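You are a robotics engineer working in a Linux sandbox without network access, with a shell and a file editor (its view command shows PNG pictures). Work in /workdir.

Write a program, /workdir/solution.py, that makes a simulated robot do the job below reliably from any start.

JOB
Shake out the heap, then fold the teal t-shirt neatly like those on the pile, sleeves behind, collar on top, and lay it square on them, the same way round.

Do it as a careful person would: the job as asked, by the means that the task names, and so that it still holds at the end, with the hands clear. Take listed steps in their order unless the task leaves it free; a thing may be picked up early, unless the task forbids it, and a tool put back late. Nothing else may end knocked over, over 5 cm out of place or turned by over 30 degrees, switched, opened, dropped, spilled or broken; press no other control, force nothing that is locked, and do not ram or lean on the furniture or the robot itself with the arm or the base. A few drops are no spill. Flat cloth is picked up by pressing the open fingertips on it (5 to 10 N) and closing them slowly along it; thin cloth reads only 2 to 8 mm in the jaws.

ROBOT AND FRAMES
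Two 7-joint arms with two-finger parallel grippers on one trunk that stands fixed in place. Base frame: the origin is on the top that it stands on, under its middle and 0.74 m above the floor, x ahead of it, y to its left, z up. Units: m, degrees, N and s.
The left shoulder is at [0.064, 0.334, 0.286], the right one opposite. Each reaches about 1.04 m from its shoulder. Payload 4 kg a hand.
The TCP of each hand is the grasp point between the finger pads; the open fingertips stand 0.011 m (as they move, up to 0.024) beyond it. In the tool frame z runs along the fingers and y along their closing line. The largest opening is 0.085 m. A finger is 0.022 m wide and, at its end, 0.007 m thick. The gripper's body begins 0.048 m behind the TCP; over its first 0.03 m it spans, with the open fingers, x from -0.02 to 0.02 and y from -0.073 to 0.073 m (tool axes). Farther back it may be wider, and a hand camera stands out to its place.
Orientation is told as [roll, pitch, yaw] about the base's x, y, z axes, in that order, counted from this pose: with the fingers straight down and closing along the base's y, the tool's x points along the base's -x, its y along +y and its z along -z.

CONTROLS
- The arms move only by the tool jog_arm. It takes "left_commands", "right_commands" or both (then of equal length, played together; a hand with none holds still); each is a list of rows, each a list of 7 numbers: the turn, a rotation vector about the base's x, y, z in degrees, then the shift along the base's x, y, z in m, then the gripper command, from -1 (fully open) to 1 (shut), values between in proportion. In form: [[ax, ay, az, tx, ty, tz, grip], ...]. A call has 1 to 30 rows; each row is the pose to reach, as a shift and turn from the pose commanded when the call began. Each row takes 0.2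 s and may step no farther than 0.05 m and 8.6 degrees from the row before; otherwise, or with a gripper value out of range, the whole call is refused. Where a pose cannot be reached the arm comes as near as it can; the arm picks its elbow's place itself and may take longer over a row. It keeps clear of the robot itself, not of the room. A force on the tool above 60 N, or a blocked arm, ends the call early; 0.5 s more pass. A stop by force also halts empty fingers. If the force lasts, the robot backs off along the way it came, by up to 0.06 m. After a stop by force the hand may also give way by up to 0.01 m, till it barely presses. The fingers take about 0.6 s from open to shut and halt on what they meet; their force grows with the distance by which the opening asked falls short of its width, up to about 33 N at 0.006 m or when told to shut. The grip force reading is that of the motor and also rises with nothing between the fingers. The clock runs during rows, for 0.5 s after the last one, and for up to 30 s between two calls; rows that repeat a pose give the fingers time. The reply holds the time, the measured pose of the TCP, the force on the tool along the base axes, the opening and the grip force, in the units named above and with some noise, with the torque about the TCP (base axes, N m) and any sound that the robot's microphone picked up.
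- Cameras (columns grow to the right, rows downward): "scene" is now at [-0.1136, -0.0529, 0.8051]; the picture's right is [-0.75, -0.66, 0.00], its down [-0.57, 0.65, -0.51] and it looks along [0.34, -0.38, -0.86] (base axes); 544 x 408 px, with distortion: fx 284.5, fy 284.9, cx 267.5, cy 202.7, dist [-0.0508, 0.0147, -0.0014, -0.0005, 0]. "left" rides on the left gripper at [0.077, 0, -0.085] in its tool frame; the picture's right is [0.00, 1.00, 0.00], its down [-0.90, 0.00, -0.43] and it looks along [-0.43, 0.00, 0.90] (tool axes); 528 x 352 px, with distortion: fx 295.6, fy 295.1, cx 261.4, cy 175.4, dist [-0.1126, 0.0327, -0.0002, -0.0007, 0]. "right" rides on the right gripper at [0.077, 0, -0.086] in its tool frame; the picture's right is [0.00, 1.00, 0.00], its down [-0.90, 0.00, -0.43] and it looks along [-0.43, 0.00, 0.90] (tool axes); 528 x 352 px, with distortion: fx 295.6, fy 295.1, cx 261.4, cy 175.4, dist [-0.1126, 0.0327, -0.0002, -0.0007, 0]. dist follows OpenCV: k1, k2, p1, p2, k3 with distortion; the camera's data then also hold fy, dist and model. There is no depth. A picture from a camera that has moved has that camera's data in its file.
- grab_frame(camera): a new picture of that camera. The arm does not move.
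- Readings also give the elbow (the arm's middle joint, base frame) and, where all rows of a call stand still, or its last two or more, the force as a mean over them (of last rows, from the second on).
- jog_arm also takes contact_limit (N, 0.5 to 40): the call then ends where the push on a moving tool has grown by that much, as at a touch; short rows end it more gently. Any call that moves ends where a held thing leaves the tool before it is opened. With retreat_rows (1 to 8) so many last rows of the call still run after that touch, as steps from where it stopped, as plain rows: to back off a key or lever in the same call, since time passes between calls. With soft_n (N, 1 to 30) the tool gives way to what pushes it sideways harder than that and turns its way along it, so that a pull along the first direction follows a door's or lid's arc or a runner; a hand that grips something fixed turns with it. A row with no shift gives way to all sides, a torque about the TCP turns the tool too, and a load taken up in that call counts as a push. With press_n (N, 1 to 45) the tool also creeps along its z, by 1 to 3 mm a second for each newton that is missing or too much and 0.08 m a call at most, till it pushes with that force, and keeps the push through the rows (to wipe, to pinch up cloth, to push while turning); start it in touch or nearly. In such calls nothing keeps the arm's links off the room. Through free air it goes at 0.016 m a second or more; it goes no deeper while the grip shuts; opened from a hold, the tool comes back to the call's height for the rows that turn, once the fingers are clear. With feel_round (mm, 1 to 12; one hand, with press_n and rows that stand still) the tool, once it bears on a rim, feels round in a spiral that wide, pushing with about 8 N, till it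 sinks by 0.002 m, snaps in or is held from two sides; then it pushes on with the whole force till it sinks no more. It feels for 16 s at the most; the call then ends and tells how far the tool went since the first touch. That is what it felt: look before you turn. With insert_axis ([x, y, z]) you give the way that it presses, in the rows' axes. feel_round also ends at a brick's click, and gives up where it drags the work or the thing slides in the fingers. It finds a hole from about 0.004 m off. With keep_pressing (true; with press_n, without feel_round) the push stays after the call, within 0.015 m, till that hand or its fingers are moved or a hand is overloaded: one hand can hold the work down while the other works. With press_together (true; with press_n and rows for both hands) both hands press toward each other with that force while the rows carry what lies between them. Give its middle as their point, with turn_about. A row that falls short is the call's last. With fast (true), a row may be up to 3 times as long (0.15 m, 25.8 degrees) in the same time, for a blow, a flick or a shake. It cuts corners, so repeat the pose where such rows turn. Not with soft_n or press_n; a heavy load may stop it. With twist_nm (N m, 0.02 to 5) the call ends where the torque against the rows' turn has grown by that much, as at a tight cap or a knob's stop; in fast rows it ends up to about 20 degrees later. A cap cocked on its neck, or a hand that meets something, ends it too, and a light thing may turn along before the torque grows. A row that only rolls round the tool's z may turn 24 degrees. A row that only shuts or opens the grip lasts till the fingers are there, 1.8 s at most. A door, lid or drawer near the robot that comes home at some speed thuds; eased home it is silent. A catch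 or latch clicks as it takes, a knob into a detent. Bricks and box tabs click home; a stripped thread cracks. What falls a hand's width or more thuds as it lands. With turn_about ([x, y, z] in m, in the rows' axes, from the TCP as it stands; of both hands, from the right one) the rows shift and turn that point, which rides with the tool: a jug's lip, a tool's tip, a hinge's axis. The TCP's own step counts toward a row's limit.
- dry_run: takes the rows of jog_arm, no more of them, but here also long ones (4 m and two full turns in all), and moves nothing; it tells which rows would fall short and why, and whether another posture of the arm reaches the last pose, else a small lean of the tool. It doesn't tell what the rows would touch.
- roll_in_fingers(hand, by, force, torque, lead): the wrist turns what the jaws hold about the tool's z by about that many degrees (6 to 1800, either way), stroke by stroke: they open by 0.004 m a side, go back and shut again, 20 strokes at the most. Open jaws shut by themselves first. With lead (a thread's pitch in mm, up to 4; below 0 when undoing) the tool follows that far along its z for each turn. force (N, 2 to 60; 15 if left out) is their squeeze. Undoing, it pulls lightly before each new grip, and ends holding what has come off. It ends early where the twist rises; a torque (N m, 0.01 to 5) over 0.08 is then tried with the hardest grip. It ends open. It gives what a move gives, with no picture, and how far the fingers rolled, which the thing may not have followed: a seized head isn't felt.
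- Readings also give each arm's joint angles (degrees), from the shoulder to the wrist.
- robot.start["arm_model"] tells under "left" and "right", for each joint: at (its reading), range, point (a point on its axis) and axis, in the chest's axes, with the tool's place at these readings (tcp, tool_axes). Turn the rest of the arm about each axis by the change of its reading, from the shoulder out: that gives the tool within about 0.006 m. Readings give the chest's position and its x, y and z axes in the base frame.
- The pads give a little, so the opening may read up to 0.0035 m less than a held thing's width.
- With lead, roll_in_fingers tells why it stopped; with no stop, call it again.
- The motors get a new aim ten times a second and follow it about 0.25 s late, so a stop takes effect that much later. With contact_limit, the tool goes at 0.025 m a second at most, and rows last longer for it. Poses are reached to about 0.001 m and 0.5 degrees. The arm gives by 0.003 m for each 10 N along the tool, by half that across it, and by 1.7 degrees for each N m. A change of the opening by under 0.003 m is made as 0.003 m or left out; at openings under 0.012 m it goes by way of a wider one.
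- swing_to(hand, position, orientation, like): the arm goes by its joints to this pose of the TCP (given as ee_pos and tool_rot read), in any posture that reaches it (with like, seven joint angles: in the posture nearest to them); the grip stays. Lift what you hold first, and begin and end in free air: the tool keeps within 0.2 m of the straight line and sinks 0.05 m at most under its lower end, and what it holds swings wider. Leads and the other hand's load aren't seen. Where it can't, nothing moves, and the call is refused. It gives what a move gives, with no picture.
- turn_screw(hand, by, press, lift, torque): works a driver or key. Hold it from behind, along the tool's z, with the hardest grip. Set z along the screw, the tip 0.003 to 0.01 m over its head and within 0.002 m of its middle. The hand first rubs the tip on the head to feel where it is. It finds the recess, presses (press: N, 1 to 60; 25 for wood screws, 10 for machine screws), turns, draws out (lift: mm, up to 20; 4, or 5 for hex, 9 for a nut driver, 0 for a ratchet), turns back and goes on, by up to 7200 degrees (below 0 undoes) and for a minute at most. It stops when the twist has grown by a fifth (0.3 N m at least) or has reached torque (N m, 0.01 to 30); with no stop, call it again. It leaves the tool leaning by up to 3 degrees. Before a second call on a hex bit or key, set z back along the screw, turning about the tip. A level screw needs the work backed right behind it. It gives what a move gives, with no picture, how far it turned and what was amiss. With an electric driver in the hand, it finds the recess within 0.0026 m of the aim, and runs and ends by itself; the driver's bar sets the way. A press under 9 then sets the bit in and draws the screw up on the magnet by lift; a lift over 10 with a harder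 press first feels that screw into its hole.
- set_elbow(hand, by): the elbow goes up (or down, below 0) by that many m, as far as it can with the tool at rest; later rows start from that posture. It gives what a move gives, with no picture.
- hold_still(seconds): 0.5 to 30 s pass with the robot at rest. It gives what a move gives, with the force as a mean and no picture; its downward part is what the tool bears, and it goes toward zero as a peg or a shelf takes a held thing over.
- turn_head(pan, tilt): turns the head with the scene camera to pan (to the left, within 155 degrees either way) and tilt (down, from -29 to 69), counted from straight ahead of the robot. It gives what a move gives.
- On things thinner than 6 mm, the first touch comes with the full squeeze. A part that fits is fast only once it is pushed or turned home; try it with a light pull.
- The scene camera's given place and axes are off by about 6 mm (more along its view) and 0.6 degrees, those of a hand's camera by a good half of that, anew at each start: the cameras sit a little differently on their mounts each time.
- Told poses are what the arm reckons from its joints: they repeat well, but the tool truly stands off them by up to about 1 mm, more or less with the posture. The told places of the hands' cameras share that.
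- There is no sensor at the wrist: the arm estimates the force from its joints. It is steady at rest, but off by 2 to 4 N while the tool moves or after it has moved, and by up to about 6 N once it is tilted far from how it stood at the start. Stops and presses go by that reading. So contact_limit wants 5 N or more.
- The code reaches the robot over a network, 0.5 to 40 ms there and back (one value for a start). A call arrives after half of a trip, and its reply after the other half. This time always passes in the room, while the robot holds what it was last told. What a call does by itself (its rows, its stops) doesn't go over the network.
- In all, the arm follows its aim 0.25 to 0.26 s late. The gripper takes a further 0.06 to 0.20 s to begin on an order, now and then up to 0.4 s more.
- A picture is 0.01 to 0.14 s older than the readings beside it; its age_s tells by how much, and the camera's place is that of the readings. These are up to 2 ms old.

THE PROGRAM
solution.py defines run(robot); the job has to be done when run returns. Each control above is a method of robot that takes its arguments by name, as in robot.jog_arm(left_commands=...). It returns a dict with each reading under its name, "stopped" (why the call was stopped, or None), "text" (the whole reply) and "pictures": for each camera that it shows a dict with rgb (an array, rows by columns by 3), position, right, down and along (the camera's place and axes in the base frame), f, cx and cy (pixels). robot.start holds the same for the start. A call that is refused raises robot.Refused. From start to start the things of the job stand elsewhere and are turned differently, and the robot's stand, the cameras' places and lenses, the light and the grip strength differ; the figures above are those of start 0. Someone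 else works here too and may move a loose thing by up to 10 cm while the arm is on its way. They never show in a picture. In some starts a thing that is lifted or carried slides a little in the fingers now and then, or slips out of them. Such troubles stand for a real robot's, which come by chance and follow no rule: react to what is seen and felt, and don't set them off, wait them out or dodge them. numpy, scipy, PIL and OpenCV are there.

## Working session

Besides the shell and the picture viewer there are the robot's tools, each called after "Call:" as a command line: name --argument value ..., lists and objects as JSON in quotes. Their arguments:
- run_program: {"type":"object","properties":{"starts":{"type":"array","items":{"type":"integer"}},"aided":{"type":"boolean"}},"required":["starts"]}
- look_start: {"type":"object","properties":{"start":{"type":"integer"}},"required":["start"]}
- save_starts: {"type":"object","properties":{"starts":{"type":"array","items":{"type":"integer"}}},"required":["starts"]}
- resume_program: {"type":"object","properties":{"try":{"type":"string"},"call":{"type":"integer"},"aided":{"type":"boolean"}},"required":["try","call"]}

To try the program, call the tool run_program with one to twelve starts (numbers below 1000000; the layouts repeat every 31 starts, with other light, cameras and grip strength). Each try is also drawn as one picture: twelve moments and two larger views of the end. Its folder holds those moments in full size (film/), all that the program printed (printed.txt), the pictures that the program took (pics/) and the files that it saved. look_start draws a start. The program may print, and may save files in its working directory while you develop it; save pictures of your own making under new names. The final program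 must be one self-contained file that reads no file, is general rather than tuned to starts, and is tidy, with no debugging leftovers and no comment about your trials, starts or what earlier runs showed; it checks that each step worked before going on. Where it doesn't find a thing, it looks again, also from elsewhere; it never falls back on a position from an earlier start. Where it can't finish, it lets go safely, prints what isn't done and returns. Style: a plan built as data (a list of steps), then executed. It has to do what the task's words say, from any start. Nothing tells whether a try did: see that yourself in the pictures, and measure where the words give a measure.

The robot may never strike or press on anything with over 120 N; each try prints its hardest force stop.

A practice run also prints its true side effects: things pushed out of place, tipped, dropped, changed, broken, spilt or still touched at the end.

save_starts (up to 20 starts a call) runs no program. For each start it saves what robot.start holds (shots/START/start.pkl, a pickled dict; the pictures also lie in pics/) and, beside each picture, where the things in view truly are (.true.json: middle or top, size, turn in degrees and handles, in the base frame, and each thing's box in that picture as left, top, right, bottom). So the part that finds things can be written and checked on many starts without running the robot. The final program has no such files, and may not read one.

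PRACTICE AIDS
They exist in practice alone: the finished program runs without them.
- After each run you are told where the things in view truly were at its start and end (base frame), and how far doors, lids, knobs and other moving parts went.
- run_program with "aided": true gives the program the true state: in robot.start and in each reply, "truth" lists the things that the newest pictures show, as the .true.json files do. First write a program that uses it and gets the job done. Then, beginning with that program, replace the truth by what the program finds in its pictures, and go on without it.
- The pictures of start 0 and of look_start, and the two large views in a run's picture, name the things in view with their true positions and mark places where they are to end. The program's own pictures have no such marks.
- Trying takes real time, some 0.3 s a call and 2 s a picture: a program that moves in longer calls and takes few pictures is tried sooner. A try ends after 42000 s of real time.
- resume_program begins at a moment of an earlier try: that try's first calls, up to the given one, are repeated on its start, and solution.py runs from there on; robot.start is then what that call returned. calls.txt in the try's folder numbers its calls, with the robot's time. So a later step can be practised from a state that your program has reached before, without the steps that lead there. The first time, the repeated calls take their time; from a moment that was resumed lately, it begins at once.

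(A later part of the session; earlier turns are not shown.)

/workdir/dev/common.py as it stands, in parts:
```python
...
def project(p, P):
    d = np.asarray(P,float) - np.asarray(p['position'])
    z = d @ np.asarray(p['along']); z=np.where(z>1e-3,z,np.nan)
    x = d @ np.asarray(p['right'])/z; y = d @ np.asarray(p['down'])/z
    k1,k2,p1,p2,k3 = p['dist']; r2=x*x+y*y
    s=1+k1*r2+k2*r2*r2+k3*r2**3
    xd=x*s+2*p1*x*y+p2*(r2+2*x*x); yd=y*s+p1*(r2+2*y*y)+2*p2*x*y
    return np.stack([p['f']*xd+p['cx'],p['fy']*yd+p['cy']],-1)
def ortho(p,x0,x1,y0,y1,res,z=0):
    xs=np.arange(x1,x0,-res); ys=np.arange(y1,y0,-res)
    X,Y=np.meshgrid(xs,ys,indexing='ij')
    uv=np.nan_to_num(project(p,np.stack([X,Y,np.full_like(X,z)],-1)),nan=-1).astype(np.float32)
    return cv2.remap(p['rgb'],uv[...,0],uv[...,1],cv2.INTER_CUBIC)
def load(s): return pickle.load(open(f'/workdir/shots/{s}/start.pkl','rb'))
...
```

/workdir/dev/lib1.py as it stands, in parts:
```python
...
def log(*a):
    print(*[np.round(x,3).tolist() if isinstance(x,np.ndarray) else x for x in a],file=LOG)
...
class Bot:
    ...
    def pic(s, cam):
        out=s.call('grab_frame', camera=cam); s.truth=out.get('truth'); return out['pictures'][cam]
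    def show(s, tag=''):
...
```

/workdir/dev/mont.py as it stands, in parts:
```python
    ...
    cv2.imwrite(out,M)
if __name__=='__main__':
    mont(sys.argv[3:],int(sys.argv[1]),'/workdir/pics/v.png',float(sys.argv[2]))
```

View /workdir/pics/v.png

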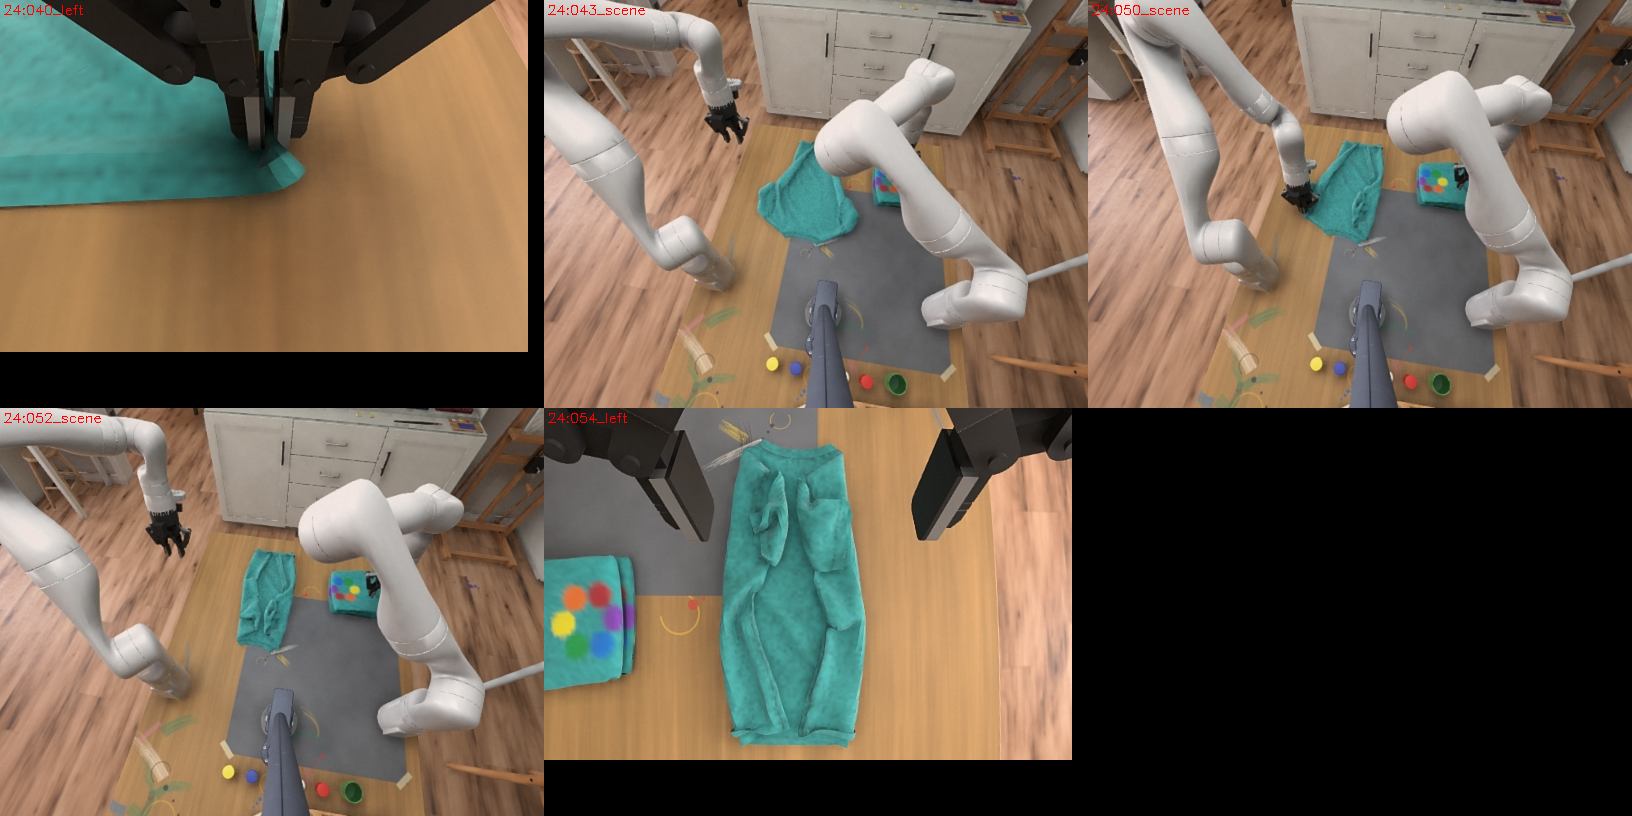

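```bash
cd /workdir/dev
cat > tab.py <<'E'
from common import *
from scipy import ndimage as ndi
RES=0.005; X0,X1,Y0,Y1=-0.4,1.0,-1.0,1.0
def grid():
    xs=np.arange(X1,X0,-RES); ys=np.arange(Y1,Y0,-RES); return np.meshgrid(xs,ys,indexing='ij')
def chroma(im):
    f=np.log(cv2.GaussianBlur(im.astype(np.float32),(0,0),1.0)+6)
    return np.stack([f[...,1]-f[...,0],f[...,2]-f[...,1]],-1)
def table(im):
    X,Y=grid(); ch=chroma(im); seen=im.sum(-1)>30
    teal=(ch[...,0]>0.45)&seen
    teal=ndi.binary_opening(teal,iterations=3)
    dist=ndi.distance_transform_edt(~teal)*RES
    ring=(dist>0.015)&(dist<0.06)&seen
    c=ch[ring]; c=c[c[:,1]<np.percentile(c[:,1],35)]; wood=np.median(c,0)
    d=ch-wood
    woodlike=(np.abs(d[...,0])<0.07)&(d[...,1]<0.13)&(d[...,1]>-0.2)
    floor=(d[...,0]<0.05)&(d[...,1]>0.17)&seen&((d[...,0]<0.0)|(d[...,1]<0.33))
    score=np.where(woodlike|teal,1.0,np.where(floor,-1.0,0.0))*seen
    pts=np.stack([X,Y],-1)[score!=0]; w=score[score!=0]
    def fit(th):
        a=np.array([np.cos(th),np.sin(th)]); b=np.array([-a[1],a[0]])
        n=300; H=np.histogram2d(pts@a,pts@b,bins=2*n,range=[[-n*RES,n*RES]]*2,weights=w)[0]
        lo=[0,n-40];hi=[n+40,n+40]; lo[0]=n-40
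        for it in range(3):
            for k in (0,1):
                prof=H[:,lo[1]:hi[1]].sum(1) if k==0 else H[lo[0]:hi[0]].sum(0)
                hi[k]=n+1+np.argmax(np.cumsum(prof[n:])); lo[k]=n-1-np.argmax(np.cumsum(prof[:n][::-1]))
        return H[lo[0]:hi[0],lo[1]:hi[1]].sum(),th,(np.array(lo)-n)*RES,(np.array(hi)-n)*RES
    best=max((fit(t) for t in np.radians(np.arange(-44,46,3))),key=lambda r:r[0])
    best=max((fit(t) for t in best[1]+np.radians(np.arange(-2,2.1,0.5))),key=lambda r:r[0])
    return best,score
if __name__=='__main__':
    tiles=[]; out={}
    for s in range(31):
        im=ortho(load(s)['pictures']['scene'],X0,X1,Y0,Y1,RES)
        (sc,th,lo,hi),score=table(im); out[s]=(th,lo,hi)
        print(s,round(np.degrees(th),1),lo.round(3),hi.round(3),end=' | ')
        a=np.array([np.cos(th),np.sin(th)]); b=np.array([-a[1],a[0]])
        P=np.array([u*a+v*b for u,v in ((lo[0],lo[1]),(hi[0],lo[1]),(hi[0],hi[1]),(lo[0],hi[1]))])
        v=im[...,::-1].copy(); v[score<0]//=2
        cv2.polylines(v,[np.stack([(Y1-P[:,1])/RES,(X1-P[:,0])/RES],1).astype(np.int32)],True,(0,0,255),1)
        cv2.putText(v,str(s),(5,25),0,0.8,(0,0,255),2); tiles.append(cv2.resize(v,None,fx=0.68,fy=0.68,interpolation=cv2.INTER_AREA))
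    pickle.dump(out,open('tables.pkl','wb'))
    tiles+=[tiles[0]*0]*5
    cv2.imwrite('../pics/v.png',np.vstack([np.hstack(tiles[r*6:r*6+6]) for r in range(6)]))
E
python3 tab.py
```

```text
0 -31.5 [-0.24 -1.05] [0.98 0.36] | 1 -43.5 [-0.305 -0.42 ] [1.105 0.61 ] | 2 -45.0 [-0.255 -0.495] [0.565 0.375] | 3 -44.5 [-0.37  -0.445] [1.085 0.38 ] | 4 42.5 [-0.705 -1.185] [0.385 0.265] | 5 0.0 [-0.095 -0.42 ] [0.75  0.405] | 6 -44.5 [-0.31  -0.715] [0.505 0.55 ] | 7 4.0 [-0.42 -0.71] [0.655 0.385] | 8 0.0 [-0.035 -0.41 ] [0.625 0.395] | 9 0.0 [-0.185 -0.395] [0.62  0.405] | 10 -0.5 [-0.27  -0.405] [0.635 0.4  ] | 11 -43.5 [-0.31  -0.605] [0.49 0.4 ] | 12 0.0 [-0.11 -0.41] [0.745 0.41 ] | 13 0.0 [-0.215 -0.915] [0.74 0.42] | 14 1.0 [-0.145 -0.385] [0.66 0.57] | 15 -43.5 [-0.075 -0.97 ] [0.835 0.445] | 16 -44.0 [-0.3  -0.39] [1.03 0.39] | 17 0.0 [-0.135 -0.955] [1.005 0.395] | 18 -44.0 [-0.305 -0.265] [0.5  0.39] | 19 44.5 [-0.34 -0.76] [0.46 0.51] | 20 0.0 [-0.175 -0.425] [0.64 0.4 ] | 21 -45.0 [-0.255 -0.27 ] [0.555 0.38 ] | 22 1.0 [-0.075 -0.425] [0.76  0.395] | 23 0.0 [-0.31  -0.405] [0.63  0.395] | 24 1.0 [-0.135 -0.415] [0.74  0.395] | 25 -0.5 [-0.265 -0.405] [0.625 0.395] | 26 -44.0 [-0.305 -0.295] [0.505 0.38 ] | 27 -1.0 [-0.255 -0.415] [0.72  0.395] | 28 -43.5 [-0.13  -0.925] [0.845 0.455] | 29 -44.5 [-0.07 -0.98] [0.81  0.395] | 30 -44.0 [-0.005 -0.24 ] [0.785 0.525] | 
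```

View /workdir/pics/v.png

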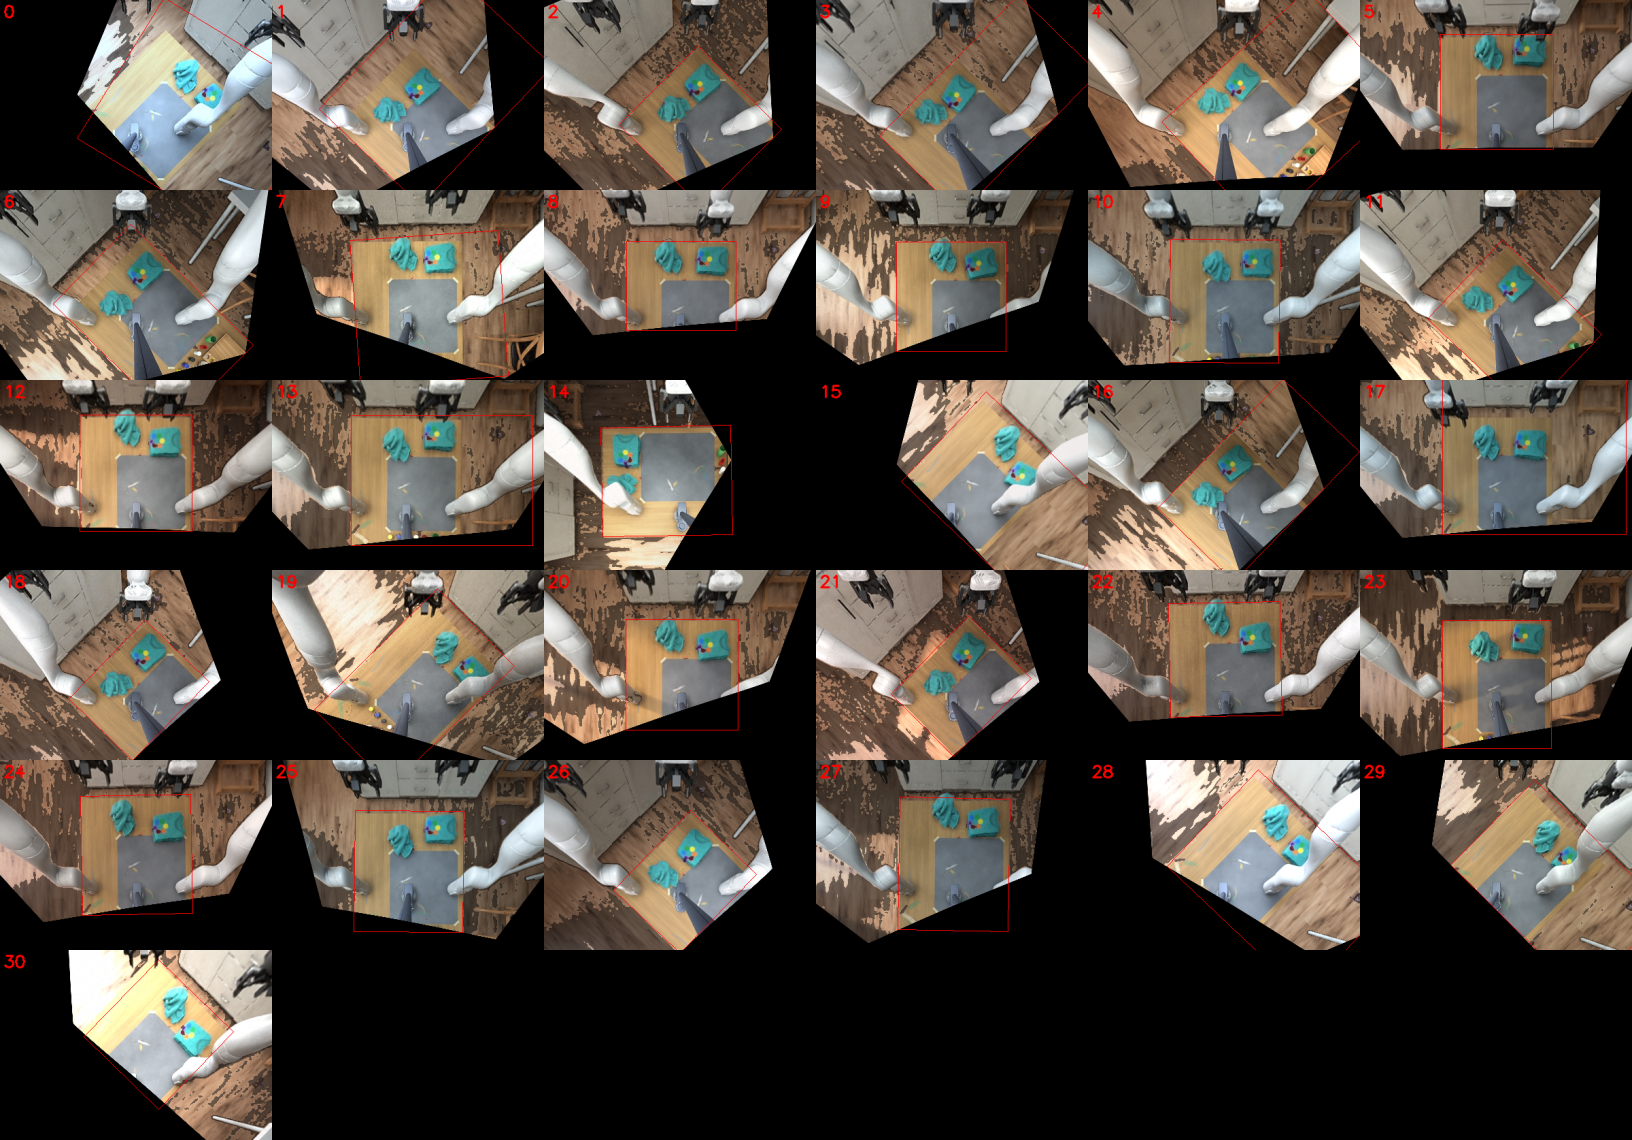

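```bash
cd /workdir/dev; cat > tab.py <<'E'
from common import *
from scipy import ndimage as ndi
RES=0.004; N=275
def plan(p,th):
    a=np.array([np.cos(th),np.sin(th),0]); b=np.array([-a[1],a[0],0]); t=(np.arange(2*N)-N)*RES
    uv=np.nan_to_num(project(p,t[:,None,None]*a+t[None,:,None]*b),nan=-9).astype(np.float32)
    im=cv2.remap(p['rgb'],uv[...,0],uv[...,1],cv2.INTER_LINEAR)
    H,W=p['rgb'].shape[:2]
    seen=(uv[...,0]>2)&(uv[...,0]<W-3)&(uv[...,1]>2)&(uv[...,1]<H-3)
    return im,seen
def table(p):
    def fit(th):
        im,seen=plan(p,th); f=np.log(cv2.GaussianBlur(im.astype(np.float32),(0,0),1.0)+6)
        gr=f[...,1]-f[...,0]; gb=f[...,1]-f[...,2]
        yellow=gb+1.5*gr
        teal=ndi.binary_opening((gr>0.45)&seen,iterations=3)
        ring=ndi.binary_dilation(teal,iterations=14)&~ndi.binary_dilation(teal,iterations=4)&seen
        wood=np.median(gb[ring&(gb>np.percentile(gb[ring],60))])
        woody=(gb>wood-0.22)&(gr<0.12)&seen
        valid=seen&(gr<0.15)
        E=[]
        for k in (0,1):
            for sg in (1,-1):
                inn=lambda A,n:np.roll(A,sg*n,k); out=lambda A,n:np.roll(A,-sg*n,k)
                step=(inn(yellow,2)+inn(yellow,4)-out(yellow,2)-out(yellow,4))/2
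                e=np.clip(step,-0.12,0.12)*(inn(woody,2)&inn(woody,4)&out(valid,2)&out(valid,4)&(out(gb,3)>wood*0.33))
                E.append(e if k==0 else e.T)
        idx=np.argwhere(teal); idx=idx[np.abs(idx-np.median(idx,0)).max(1)<90]
        lo0=np.minimum(np.percentile(idx,3,axis=0),N-15).astype(int); hi0=np.maximum(np.percentile(idx,97,axis=0)-5,N+15).astype(int)
        lo=np.maximum(lo0-40,0); hi=hi0+20; got=np.zeros(4)
        for it in range(3):
            for k in (0,1):
                o=1-k
                ph=E[2*k][:,lo[o]:hi[o]].sum(1); pl=E[2*k+1][:,lo[o]:hi[o]].sum(1)
                hi[k]=hi0[k]+np.argmax(ph[hi0[k]:-6]); lo[k]=6+np.argmax(pl[6:lo0[k]])
                got[2*k]=ph[hi[k]]; got[2*k+1]=pl[lo[k]]
        return np.sort(got)[-3:].sum(),th,(lo-N)*RES,(hi-N)*RES,got
    best=max((fit(t) for t in np.radians(np.arange(-44,46,2))),key=lambda r:r[0])
    return max((fit(t) for t in best[1]+np.radians(np.arange(-1.5,1.6,0.5))),key=lambda r:r[0])
if __name__=='__main__':
    import time
    tiles=[]; out={}
    for s in range(31):
        p=load(s)['pictures']['scene']; im=ortho(p,-0.4,1,-1,1,0.005); t=time.time()
        sc,th,lo,hi,got=table(p); out[s]=(th,lo,hi)
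        print(s,round(np.degrees(th),1),lo.round(3),hi.round(3),got.round(0),end=' | ')
        a=np.array([np.cos(th),np.sin(th)]); b=np.array([-a[1],a[0]])
        P=np.array([u*a+v*b for u,v in ((lo[0],lo[1]),(hi[0],lo[1]),(hi[0],hi[1]),(lo[0],hi[1]))])
        v=im[...,::-1].copy()
        cv2.polylines(v,[np.stack([(1-P[:,1])/0.005,(1-P[:,0])/0.005],1).astype(np.int32)],True,(0,0,255),1)
        cv2.putText(v,str(s),(5,25),0,0.8,(0,0,255),2); tiles.append(cv2.resize(v,None,fx=0.6,fy=0.6,interpolation=cv2.INTER_AREA))
    print(time.time()-t)
    pickle.dump(out,open('tables.pkl','wb'))
    tiles+=[tiles[0]*0]*5
    cv2.imwrite('../pics/v.png',np.vstack([np.hstack(tiles[r*6:r*6+6]) for r in range(6)]))
E
python3 tab.py
```

```text
0 -44.0 [-0.124 -0.396] [0.712 0.384] [16.  0. 17. 25.] | 1 -44.5 [-0.304 -0.176] [0.492 0.42 ] [17. 16. 19.  0.] | 2 45.5 [-0.156 -0.56 ] [0.364 0.252] [21.  0. 12. 15.] | 3 -44.0 [-0.364 -0.272] [0.432 0.364] [15. 19. 20.  1.] | 4 -45.0 [-0.26  -0.504] [0.544 0.364] [21. 12. 21.  2.] | 5 0.5 [-0.064 -0.408] [0.736 0.4  ] [14.  1. 17. 19.] | 6 -44.5 [-0.308 -0.444] [0.496 0.424] [21. 16. 20.  3.] | 7 0.5 [-0.196 -0.392] [0.632 0.4  ] [20.  0. 14. 20.] | 8 0.0 [-1.076 -0.392] [0.616 0.388] [20.  0. 15. 13.] | 9 -0.5 [-0.144 -0.38 ] [0.612 0.408] [19.  0. 16. 13.] | 10 -0.5 [-0.184 -0.396] [0.616 0.388] [23.  2. 18. 19.] | 11 44.0 [-0.524 -0.48 ] [0.356 0.316] [19.  1. 13. 21.] | 12 0.5 [-0.084 -0.404] [0.732 0.392] [16.  0. 15. 20.] | 13 -0.5 [-0.092 -0.38 ] [0.724 0.416] [21.  2. 20. 20.] | 14 0.0 [-0.148 -0.288] [0.644 0.568] [24. 16. 20.  2.] | 15 45.0 [-0.356 -0.768] [0.444 0.06 ] [19. 16.  0. 14.] | 16 -44.5 [-0.3   -0.248] [0.488 0.384] [15. 16. 20.  1.] | 17 0.5 [-0.076 -0.408] [0.724 0.388] [21.  2. 18. 18.] | 18 -45.0 [-0.304 -0.188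] [0.488 0.376] [16. 17. 20.  0.] | 19 45.0 [-0.34  -0.656] [0.456 0.148] [15. 13.  3. 17.] | 20 0.0 [-0.08  -0.412] [0.632 0.392] [20.  0. 16. 13.] | 21 45.0 [-0.184 -0.544] [0.368 0.24 ] [21.  0.  8. 17.] | 22 0.5 [-1.076 -0.416] [0.748 0.392] [19.  0. 20. 19.] | 23 0.0 [-0.168 -0.392] [0.628 0.392] [23.  2. 18. 18.] | 24 0.0 [-0.076 -0.396] [0.728 0.396] [23.  2. 20. 17.] | 25 0.0 [-0.228 -0.396] [0.62  0.388] [21.  0. 17. 20.] | 26 -44.5 [-0.304 -0.264] [0.496 0.368] [17. 19. 20.  1.] | 27 -0.5 [-0.088 -0.408] [0.704 0.384] [19.  2. 20. 16.] | 28 -44.5 [-1.076 -0.352] [0.78  0.456] [14.  0. 24. 14.] | 29 45.0 [-0.4   -0.728] [0.392 0.06 ] [23. 24.  0. 17.] | 30 -44.0 [-1.076 -0.24 ] [0.76  0.556] [19.  0. 14.  5.] | 1.950223445892334
```

View /workdir/pics/v.png

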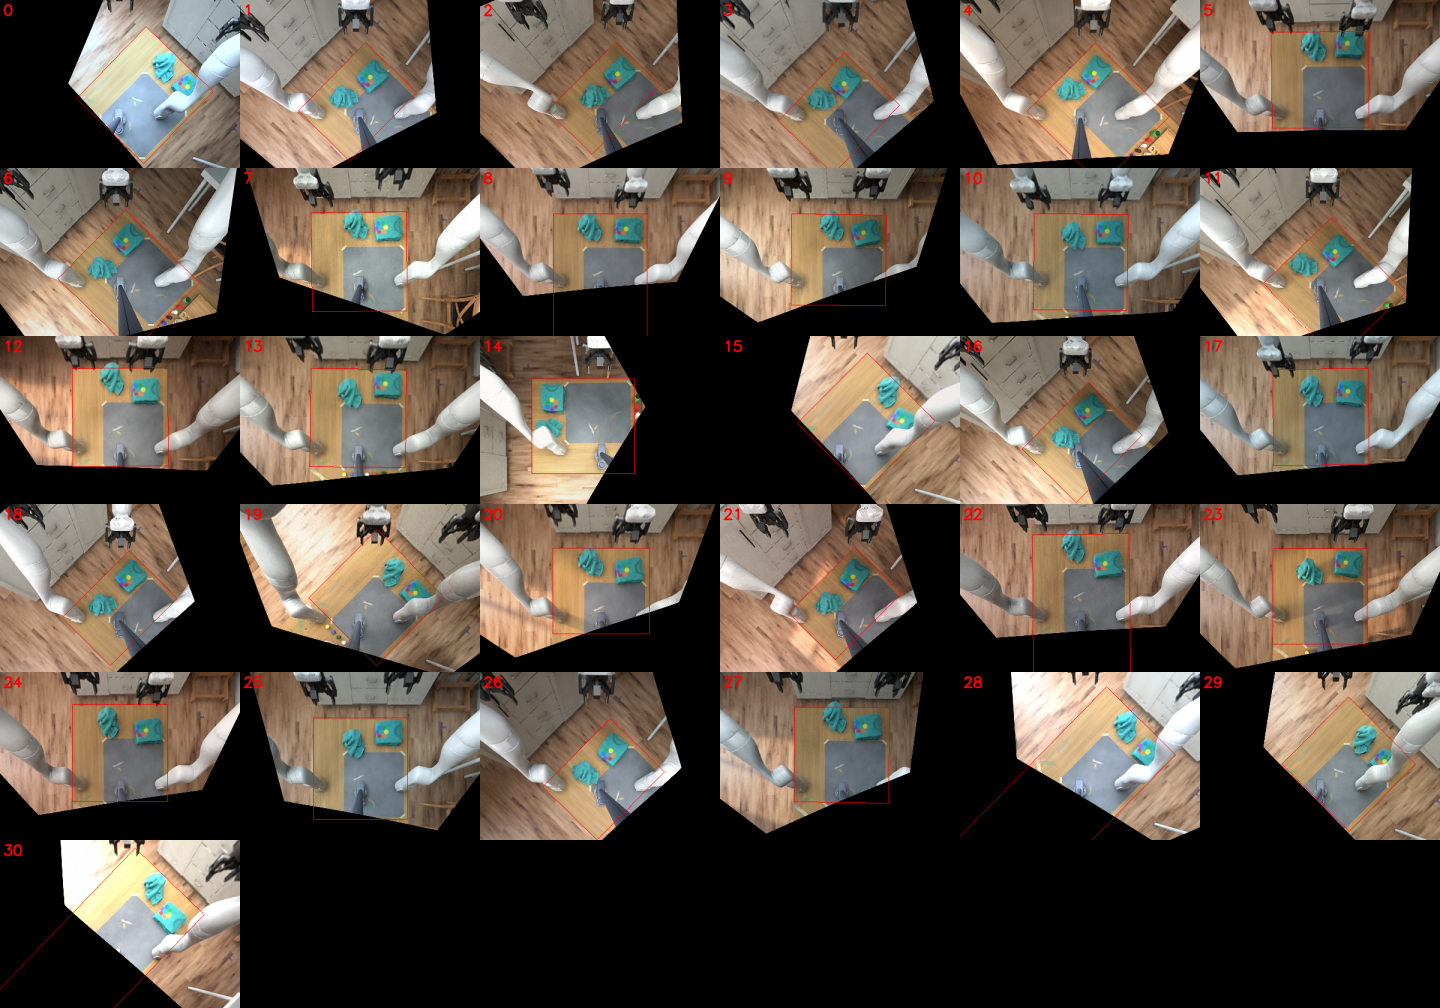

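```bash
cd /workdir; ls -la . dev; cat dev/lib1.py
```

```text
.:
total 44
drwxr-xr-x  7 agent agent 4096 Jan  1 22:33 .
drwxr-xr-x 22 root  root  4096 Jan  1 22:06 ..
drwxr-xr-x  2 agent agent 4096 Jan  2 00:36 dev
drwxr-xr-x  2 agent agent 4096 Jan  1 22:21 pics
drwxr-xr-x 40 agent agent 4096 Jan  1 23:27 runs
drwxr-xr-x 36 agent agent 4096 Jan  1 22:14 shots
-rw-r--r--  1 agent agent 9830 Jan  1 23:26 solution.py
drwxr-xr-x  3 agent agent 4096 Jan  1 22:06 start0

dev:
total 72
drwxr-xr-x 2 agent agent 4096 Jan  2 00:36 .
drwxr-xr-x 7 agent agent 4096 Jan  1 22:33 ..
-rw-r--r-- 1 agent agent 1264 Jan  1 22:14 common.py
-rw-r--r-- 1 agent agent  941 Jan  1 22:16 e1.py
-rw-r--r-- 1 agent agent 2314 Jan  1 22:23 e2.py
-rw-r--r-- 1 agent agent 1889 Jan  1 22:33 e3.py
-rw-r--r-- 1 agent agent 2722 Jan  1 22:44 e4.py
-rw-r--r-- 1 agent agent 2717 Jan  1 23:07 e5.py
-rw-r--r-- 1 agent agent 1450 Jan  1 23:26 e6.py
-rw-r--r-- 1 agent agent 1470 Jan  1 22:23 ids.py
-rw-r--r-- 1 agent agent  604 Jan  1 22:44 kin.py
-rw-r--r-- 1 agent agent 3019 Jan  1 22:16 lib0.py
-rw-r--r-- 1 agent agent 6910 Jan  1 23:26 lib1.py
-rw-r--r-- 1 agent agent 1089 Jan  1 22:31 mont.py
-rw-r--r-- 1 agent agent  940 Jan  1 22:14 t1.py
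-rw-r--r-- 1 agent agent 3108 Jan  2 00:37 tab.py
-rw-r--r-- 1 agent agent 3698 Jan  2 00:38 tables.pkl
import time, json
import numpy as np, cv2
from scipy.spatial.transform import Rotation as Rot
HANDS=('left','right')
R0 = np.diag([-1.0, 1.0, -1.0])
Z=np.array([0,0,1.0])
LOG=open('log.txt','w',buffering=1); T0=time.time()
def log(*a):
    print(*[np.round(x,3).tolist() if isinstance(x,np.ndarray) else x for x in a],file=LOG)
def unit(v): v=np.asarray(v,float); return v/np.linalg.norm(v)
def v3(p,z=0.0): return np.array([p[0],p[1],z],float)
def rpy(r, p, y): return Rot.from_euler('xyz', [r, p, y], degrees=True).as_matrix() @ R0
def down(yaw): return rpy(0, 0, yaw)
def about(axis,deg): return Rot.from_rotvec(unit(axis)*np.radians(deg)).as_matrix()
def gcmd(op): return float(np.clip(1-2*op/0.085,-1,1))
def camdir(c):
    """fingers down, camera on the side c"""
    x=unit(v3(c)); z=-Z; return np.stack([x,np.cross(z,x),z],1)
SHOULDER={'left':np.array([0.06,0.33,0.286]),'right':np.array([0.06,-0.33,0.286])}
UPPER,FORE,WRIST=0.421,0.314,0.3095
def posture(h,pos,R):
    """elbow-up posture: wrist distance, wrist bend, roll (deg), elbow, wrist"""
    S=SHOULDER[h]; W=np.asarray(pos)-WRIST*R[:,2]; d=np.linalg.norm(W-S); u=(W-S)/d
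    dd=min(d,UPPER+FORE-1e-3); a=(UPPER**2-FORE**2+dd*dd)/(2*dd); n=unit(Z-u*u[2])
    E=S+a*u+np.sqrt(max(UPPER**2-a*a,0))*n; f=unit(W-E)
    bend=np.degrees(np.arccos(np.clip(f@R[:,2],-1,1)))
    roll=np.degrees(np.arctan2(f@R[:,1],f@R[:,0]))
    return d,bend,(-roll if h=='left' else roll),E,W
class Abort(Exception): pass
FLIP=np.diag([-1.0,-1.0,1.0])
def side(h,poses):
    '''FLIP or identity: whichever keeps the wrist roll smallest over the poses'''
    best=None
    for F in (np.eye(3),FLIP):
        r=np.degrees(np.unwrap(np.radians([posture(h,p,R@F)[2] for p,R in poses])))
        if best is None or np.abs(r).max()<best[0]: best=(np.abs(r).max(),F)
    return best[1]
class Bot:
    def __init__(s, robot):
        s.r = robot; s.last = robot.start; s.truth=robot.start.get('truth')
        s.grip = {h: (1.0 if s.last[h+'_width'] < 0.015 else gcmd(s.last[h+'_width'])) for h in HANDS}
    def pos(s, h): return np.array(s.last[h + '_ee_pos'], float)
    def rot(s, h): return rpy(*s.last[h + '_tool_rot'])
    def call(s, name, **kw):
        out = getattr(s.r, name)(**kw)
        if 'left_ee_pos' in out: s.last = out
        if out.get('stopped'): log('   STOP', name, out['stopped'][:110])
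        for l in out['text'].split('\n'):
            if 'out of reach' in l or 'sound' in l or 'heard' in l: log('   NOTE',l[:220])
        return out
    def play(s, paths, **kw):
        n = max(len(p) for p in paths.values())
        for a in range(0, n, 30):
            cmd = {}
            for h, p in paths.items():
                p = p + [p[-1]] * (n - len(p))
                p0, r0 = s.pos(h), s.rot(h)
                cmd[h + '_commands'] = [[*np.degrees(Rot.from_matrix(R @ r0.T).as_rotvec()).tolist(), *(np.array(q) - p0).tolist(), float(g)] for q, R, g in p[a:a + 30]]
                s.grip[h] = p[min(a+29,n-1)][2]
            out = s.call('jog_arm', **cmd, **kw)
            if out['stopped']: break
        return out
    def path(s, ways, step=0.045, turn=8.0, **kw):
        """ways: list of dict hand -> (pos, R, grip), optional 'n' or 'step'"""
        hands=[h for h in HANDS if any(h in w for w in ways)]
        cur={h:(s.pos(h),s.rot(h),s.grip[h]) for h in hands}; paths={h:[] for h in hands}
        for w in ways:
            n=w.get('n',1); G={}
            for h in hands:
                g=list(w.get(h,())); g+=[None]*(3-len(g))
                G[h]=tuple(cur[h][i] if g[i] is None else g[i] for i in range(3))
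                n=max(n,int(np.ceil(np.linalg.norm(np.array(G[h][0])-cur[h][0])/w.get('step',step)-1e-6)),int(np.ceil(np.degrees(Rot.from_matrix(G[h][1]@cur[h][1].T).magnitude())/turn-1e-6)))
            for h in hands:
                p0,r0,g0=cur[h]; q,R,g=G[h]; q=np.array(q,float); v=Rot.from_matrix(R@r0.T).as_rotvec()
                paths[h]+=[(p0+(q-p0)*t,Rot.from_rotvec(v*t).as_matrix()@r0,g0+(g-g0)*t if w.get('ramp') else g) for t in np.arange(1,n+1)/n]
                cur[h]=(q,R,g)
        out=s.play(paths,**kw)
        for h in hands:
            e=np.linalg.norm(s.pos(h)-cur[h][0])
            if e>0.01 and not out['stopped'] and 'press_n' not in kw:
                log('   short',h,round(e,3))
                if e>0.04: s.look('ABORT'); raise Abort()
        return out
    def unwind(s, **goals):
        '''roll the wrists on the spot to the roll that the goal poses need'''
        cmd={}
        for h,g in goals.items():
            want=posture(h,g[0],g[1])[2]; now=posture(h,s.pos(h),s.rot(h))[2]; j=s.last[h+'_joint angles'][6]
            now+=360*round((j-now)/360)
            by=np.clip(want,-150,150)-now
            if abs(by)>50: cmd[h]=by*(1 if h=='left' else -1)
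        if cmd:
            n=int(np.ceil(max(abs(v) for v in cmd.values())/23))
            s.call('jog_arm',**{h+'_commands':[[*(s.rot(h)[:,2]*v*(i+1)/n).tolist(),0,0,0,s.grip[h]] for i in range(n)] for h,v in cmd.items()})
    def move(s, **w): return s.path([w])
    def pic(s, cam):
        out=s.call('grab_frame', camera=cam); s.truth=out.get('truth'); return out['pictures'][cam]
    def show(s, tag=''):
        L=s.last
        log(tag, 't', L['time_s'],'real %.0f'%(time.time()-T0), *[f"{h[0]}: {np.round(L[h+'_ee_pos'],3).tolist()} F{L[h+'_contact_force']} w{L[h+'_width']} g{L[h+'_gripper_force']}" for h in HANDS])
    def shirt(s):
        for t in s.truth or []:
            if t['name']=='teal t-shirt': return t
    def look(s,tag):
        s.pic('scene'); t=s.shirt(); s.show(tag)
        if t: log('      own',t['own_corners'],'neck',t['neck'],'top',t['top_z'],'open',t['lies_open'])
        return t
def pinch(b,goals,op=0.045,style='F',press=7,z0=0.03,above=0.13):
    g=gcmd(op)
    b.unwind(**{h:(v3(q,above),R) for h,(q,R) in goals.items()})
    b.path([{h:(v3(q,above),R,g) for h,(q,R) in goals.items()},{h:(v3(q,z0),) for h,(q,R) in goals.items()}])
    if any(abs(b.pos(h)[2]-z0)>0.03 for h in goals): b.show('NOT DOWN'); raise Abort()
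    if style=='T':
        b.call('jog_arm',**{h+'_commands':[[0,0,0,0,0,0,g]]*3+[[0,0,0,0,0,0,gcmd(0.014)]] for h in goals},press_n=press); b.show('gathered')
        b.call('jog_arm',**{h+'_commands':[[0,0,0,0,0,0.001,gcmd(0.014)],[0,0,0,0,0,0.001,1]] for h in goals})
        for h in goals: b.grip[h]=1
        b.show('pinched'); return
    if style=='F': rows=[[0,0,0,0,0,0,g]]*3+[[0,0,0,0,0,0,1]]
    elif style=='M': rows=[[0,0,0,0,0,0,g]]*3+[[0,0,0,0,0,0,x] for x in ((g+gcmd(0.016))/2,gcmd(0.016),1)]
    else: rows=[[0,0,0,0,0,0,g]]*3+[[0,0,0,0.0002*(i+1),0,0,float(x)] for i,x in enumerate([*np.linspace(g,gcmd(0.014),5)[1:],1,1,1])]
    b.call('jog_arm',**{h+'_commands':rows for h in goals},press_n=press)
    for h in goals: b.grip[h]=1
    b.show('pinched')

def run(robot):
    b=Bot(robot)
    try: main(b)
    except Abort: pass
```

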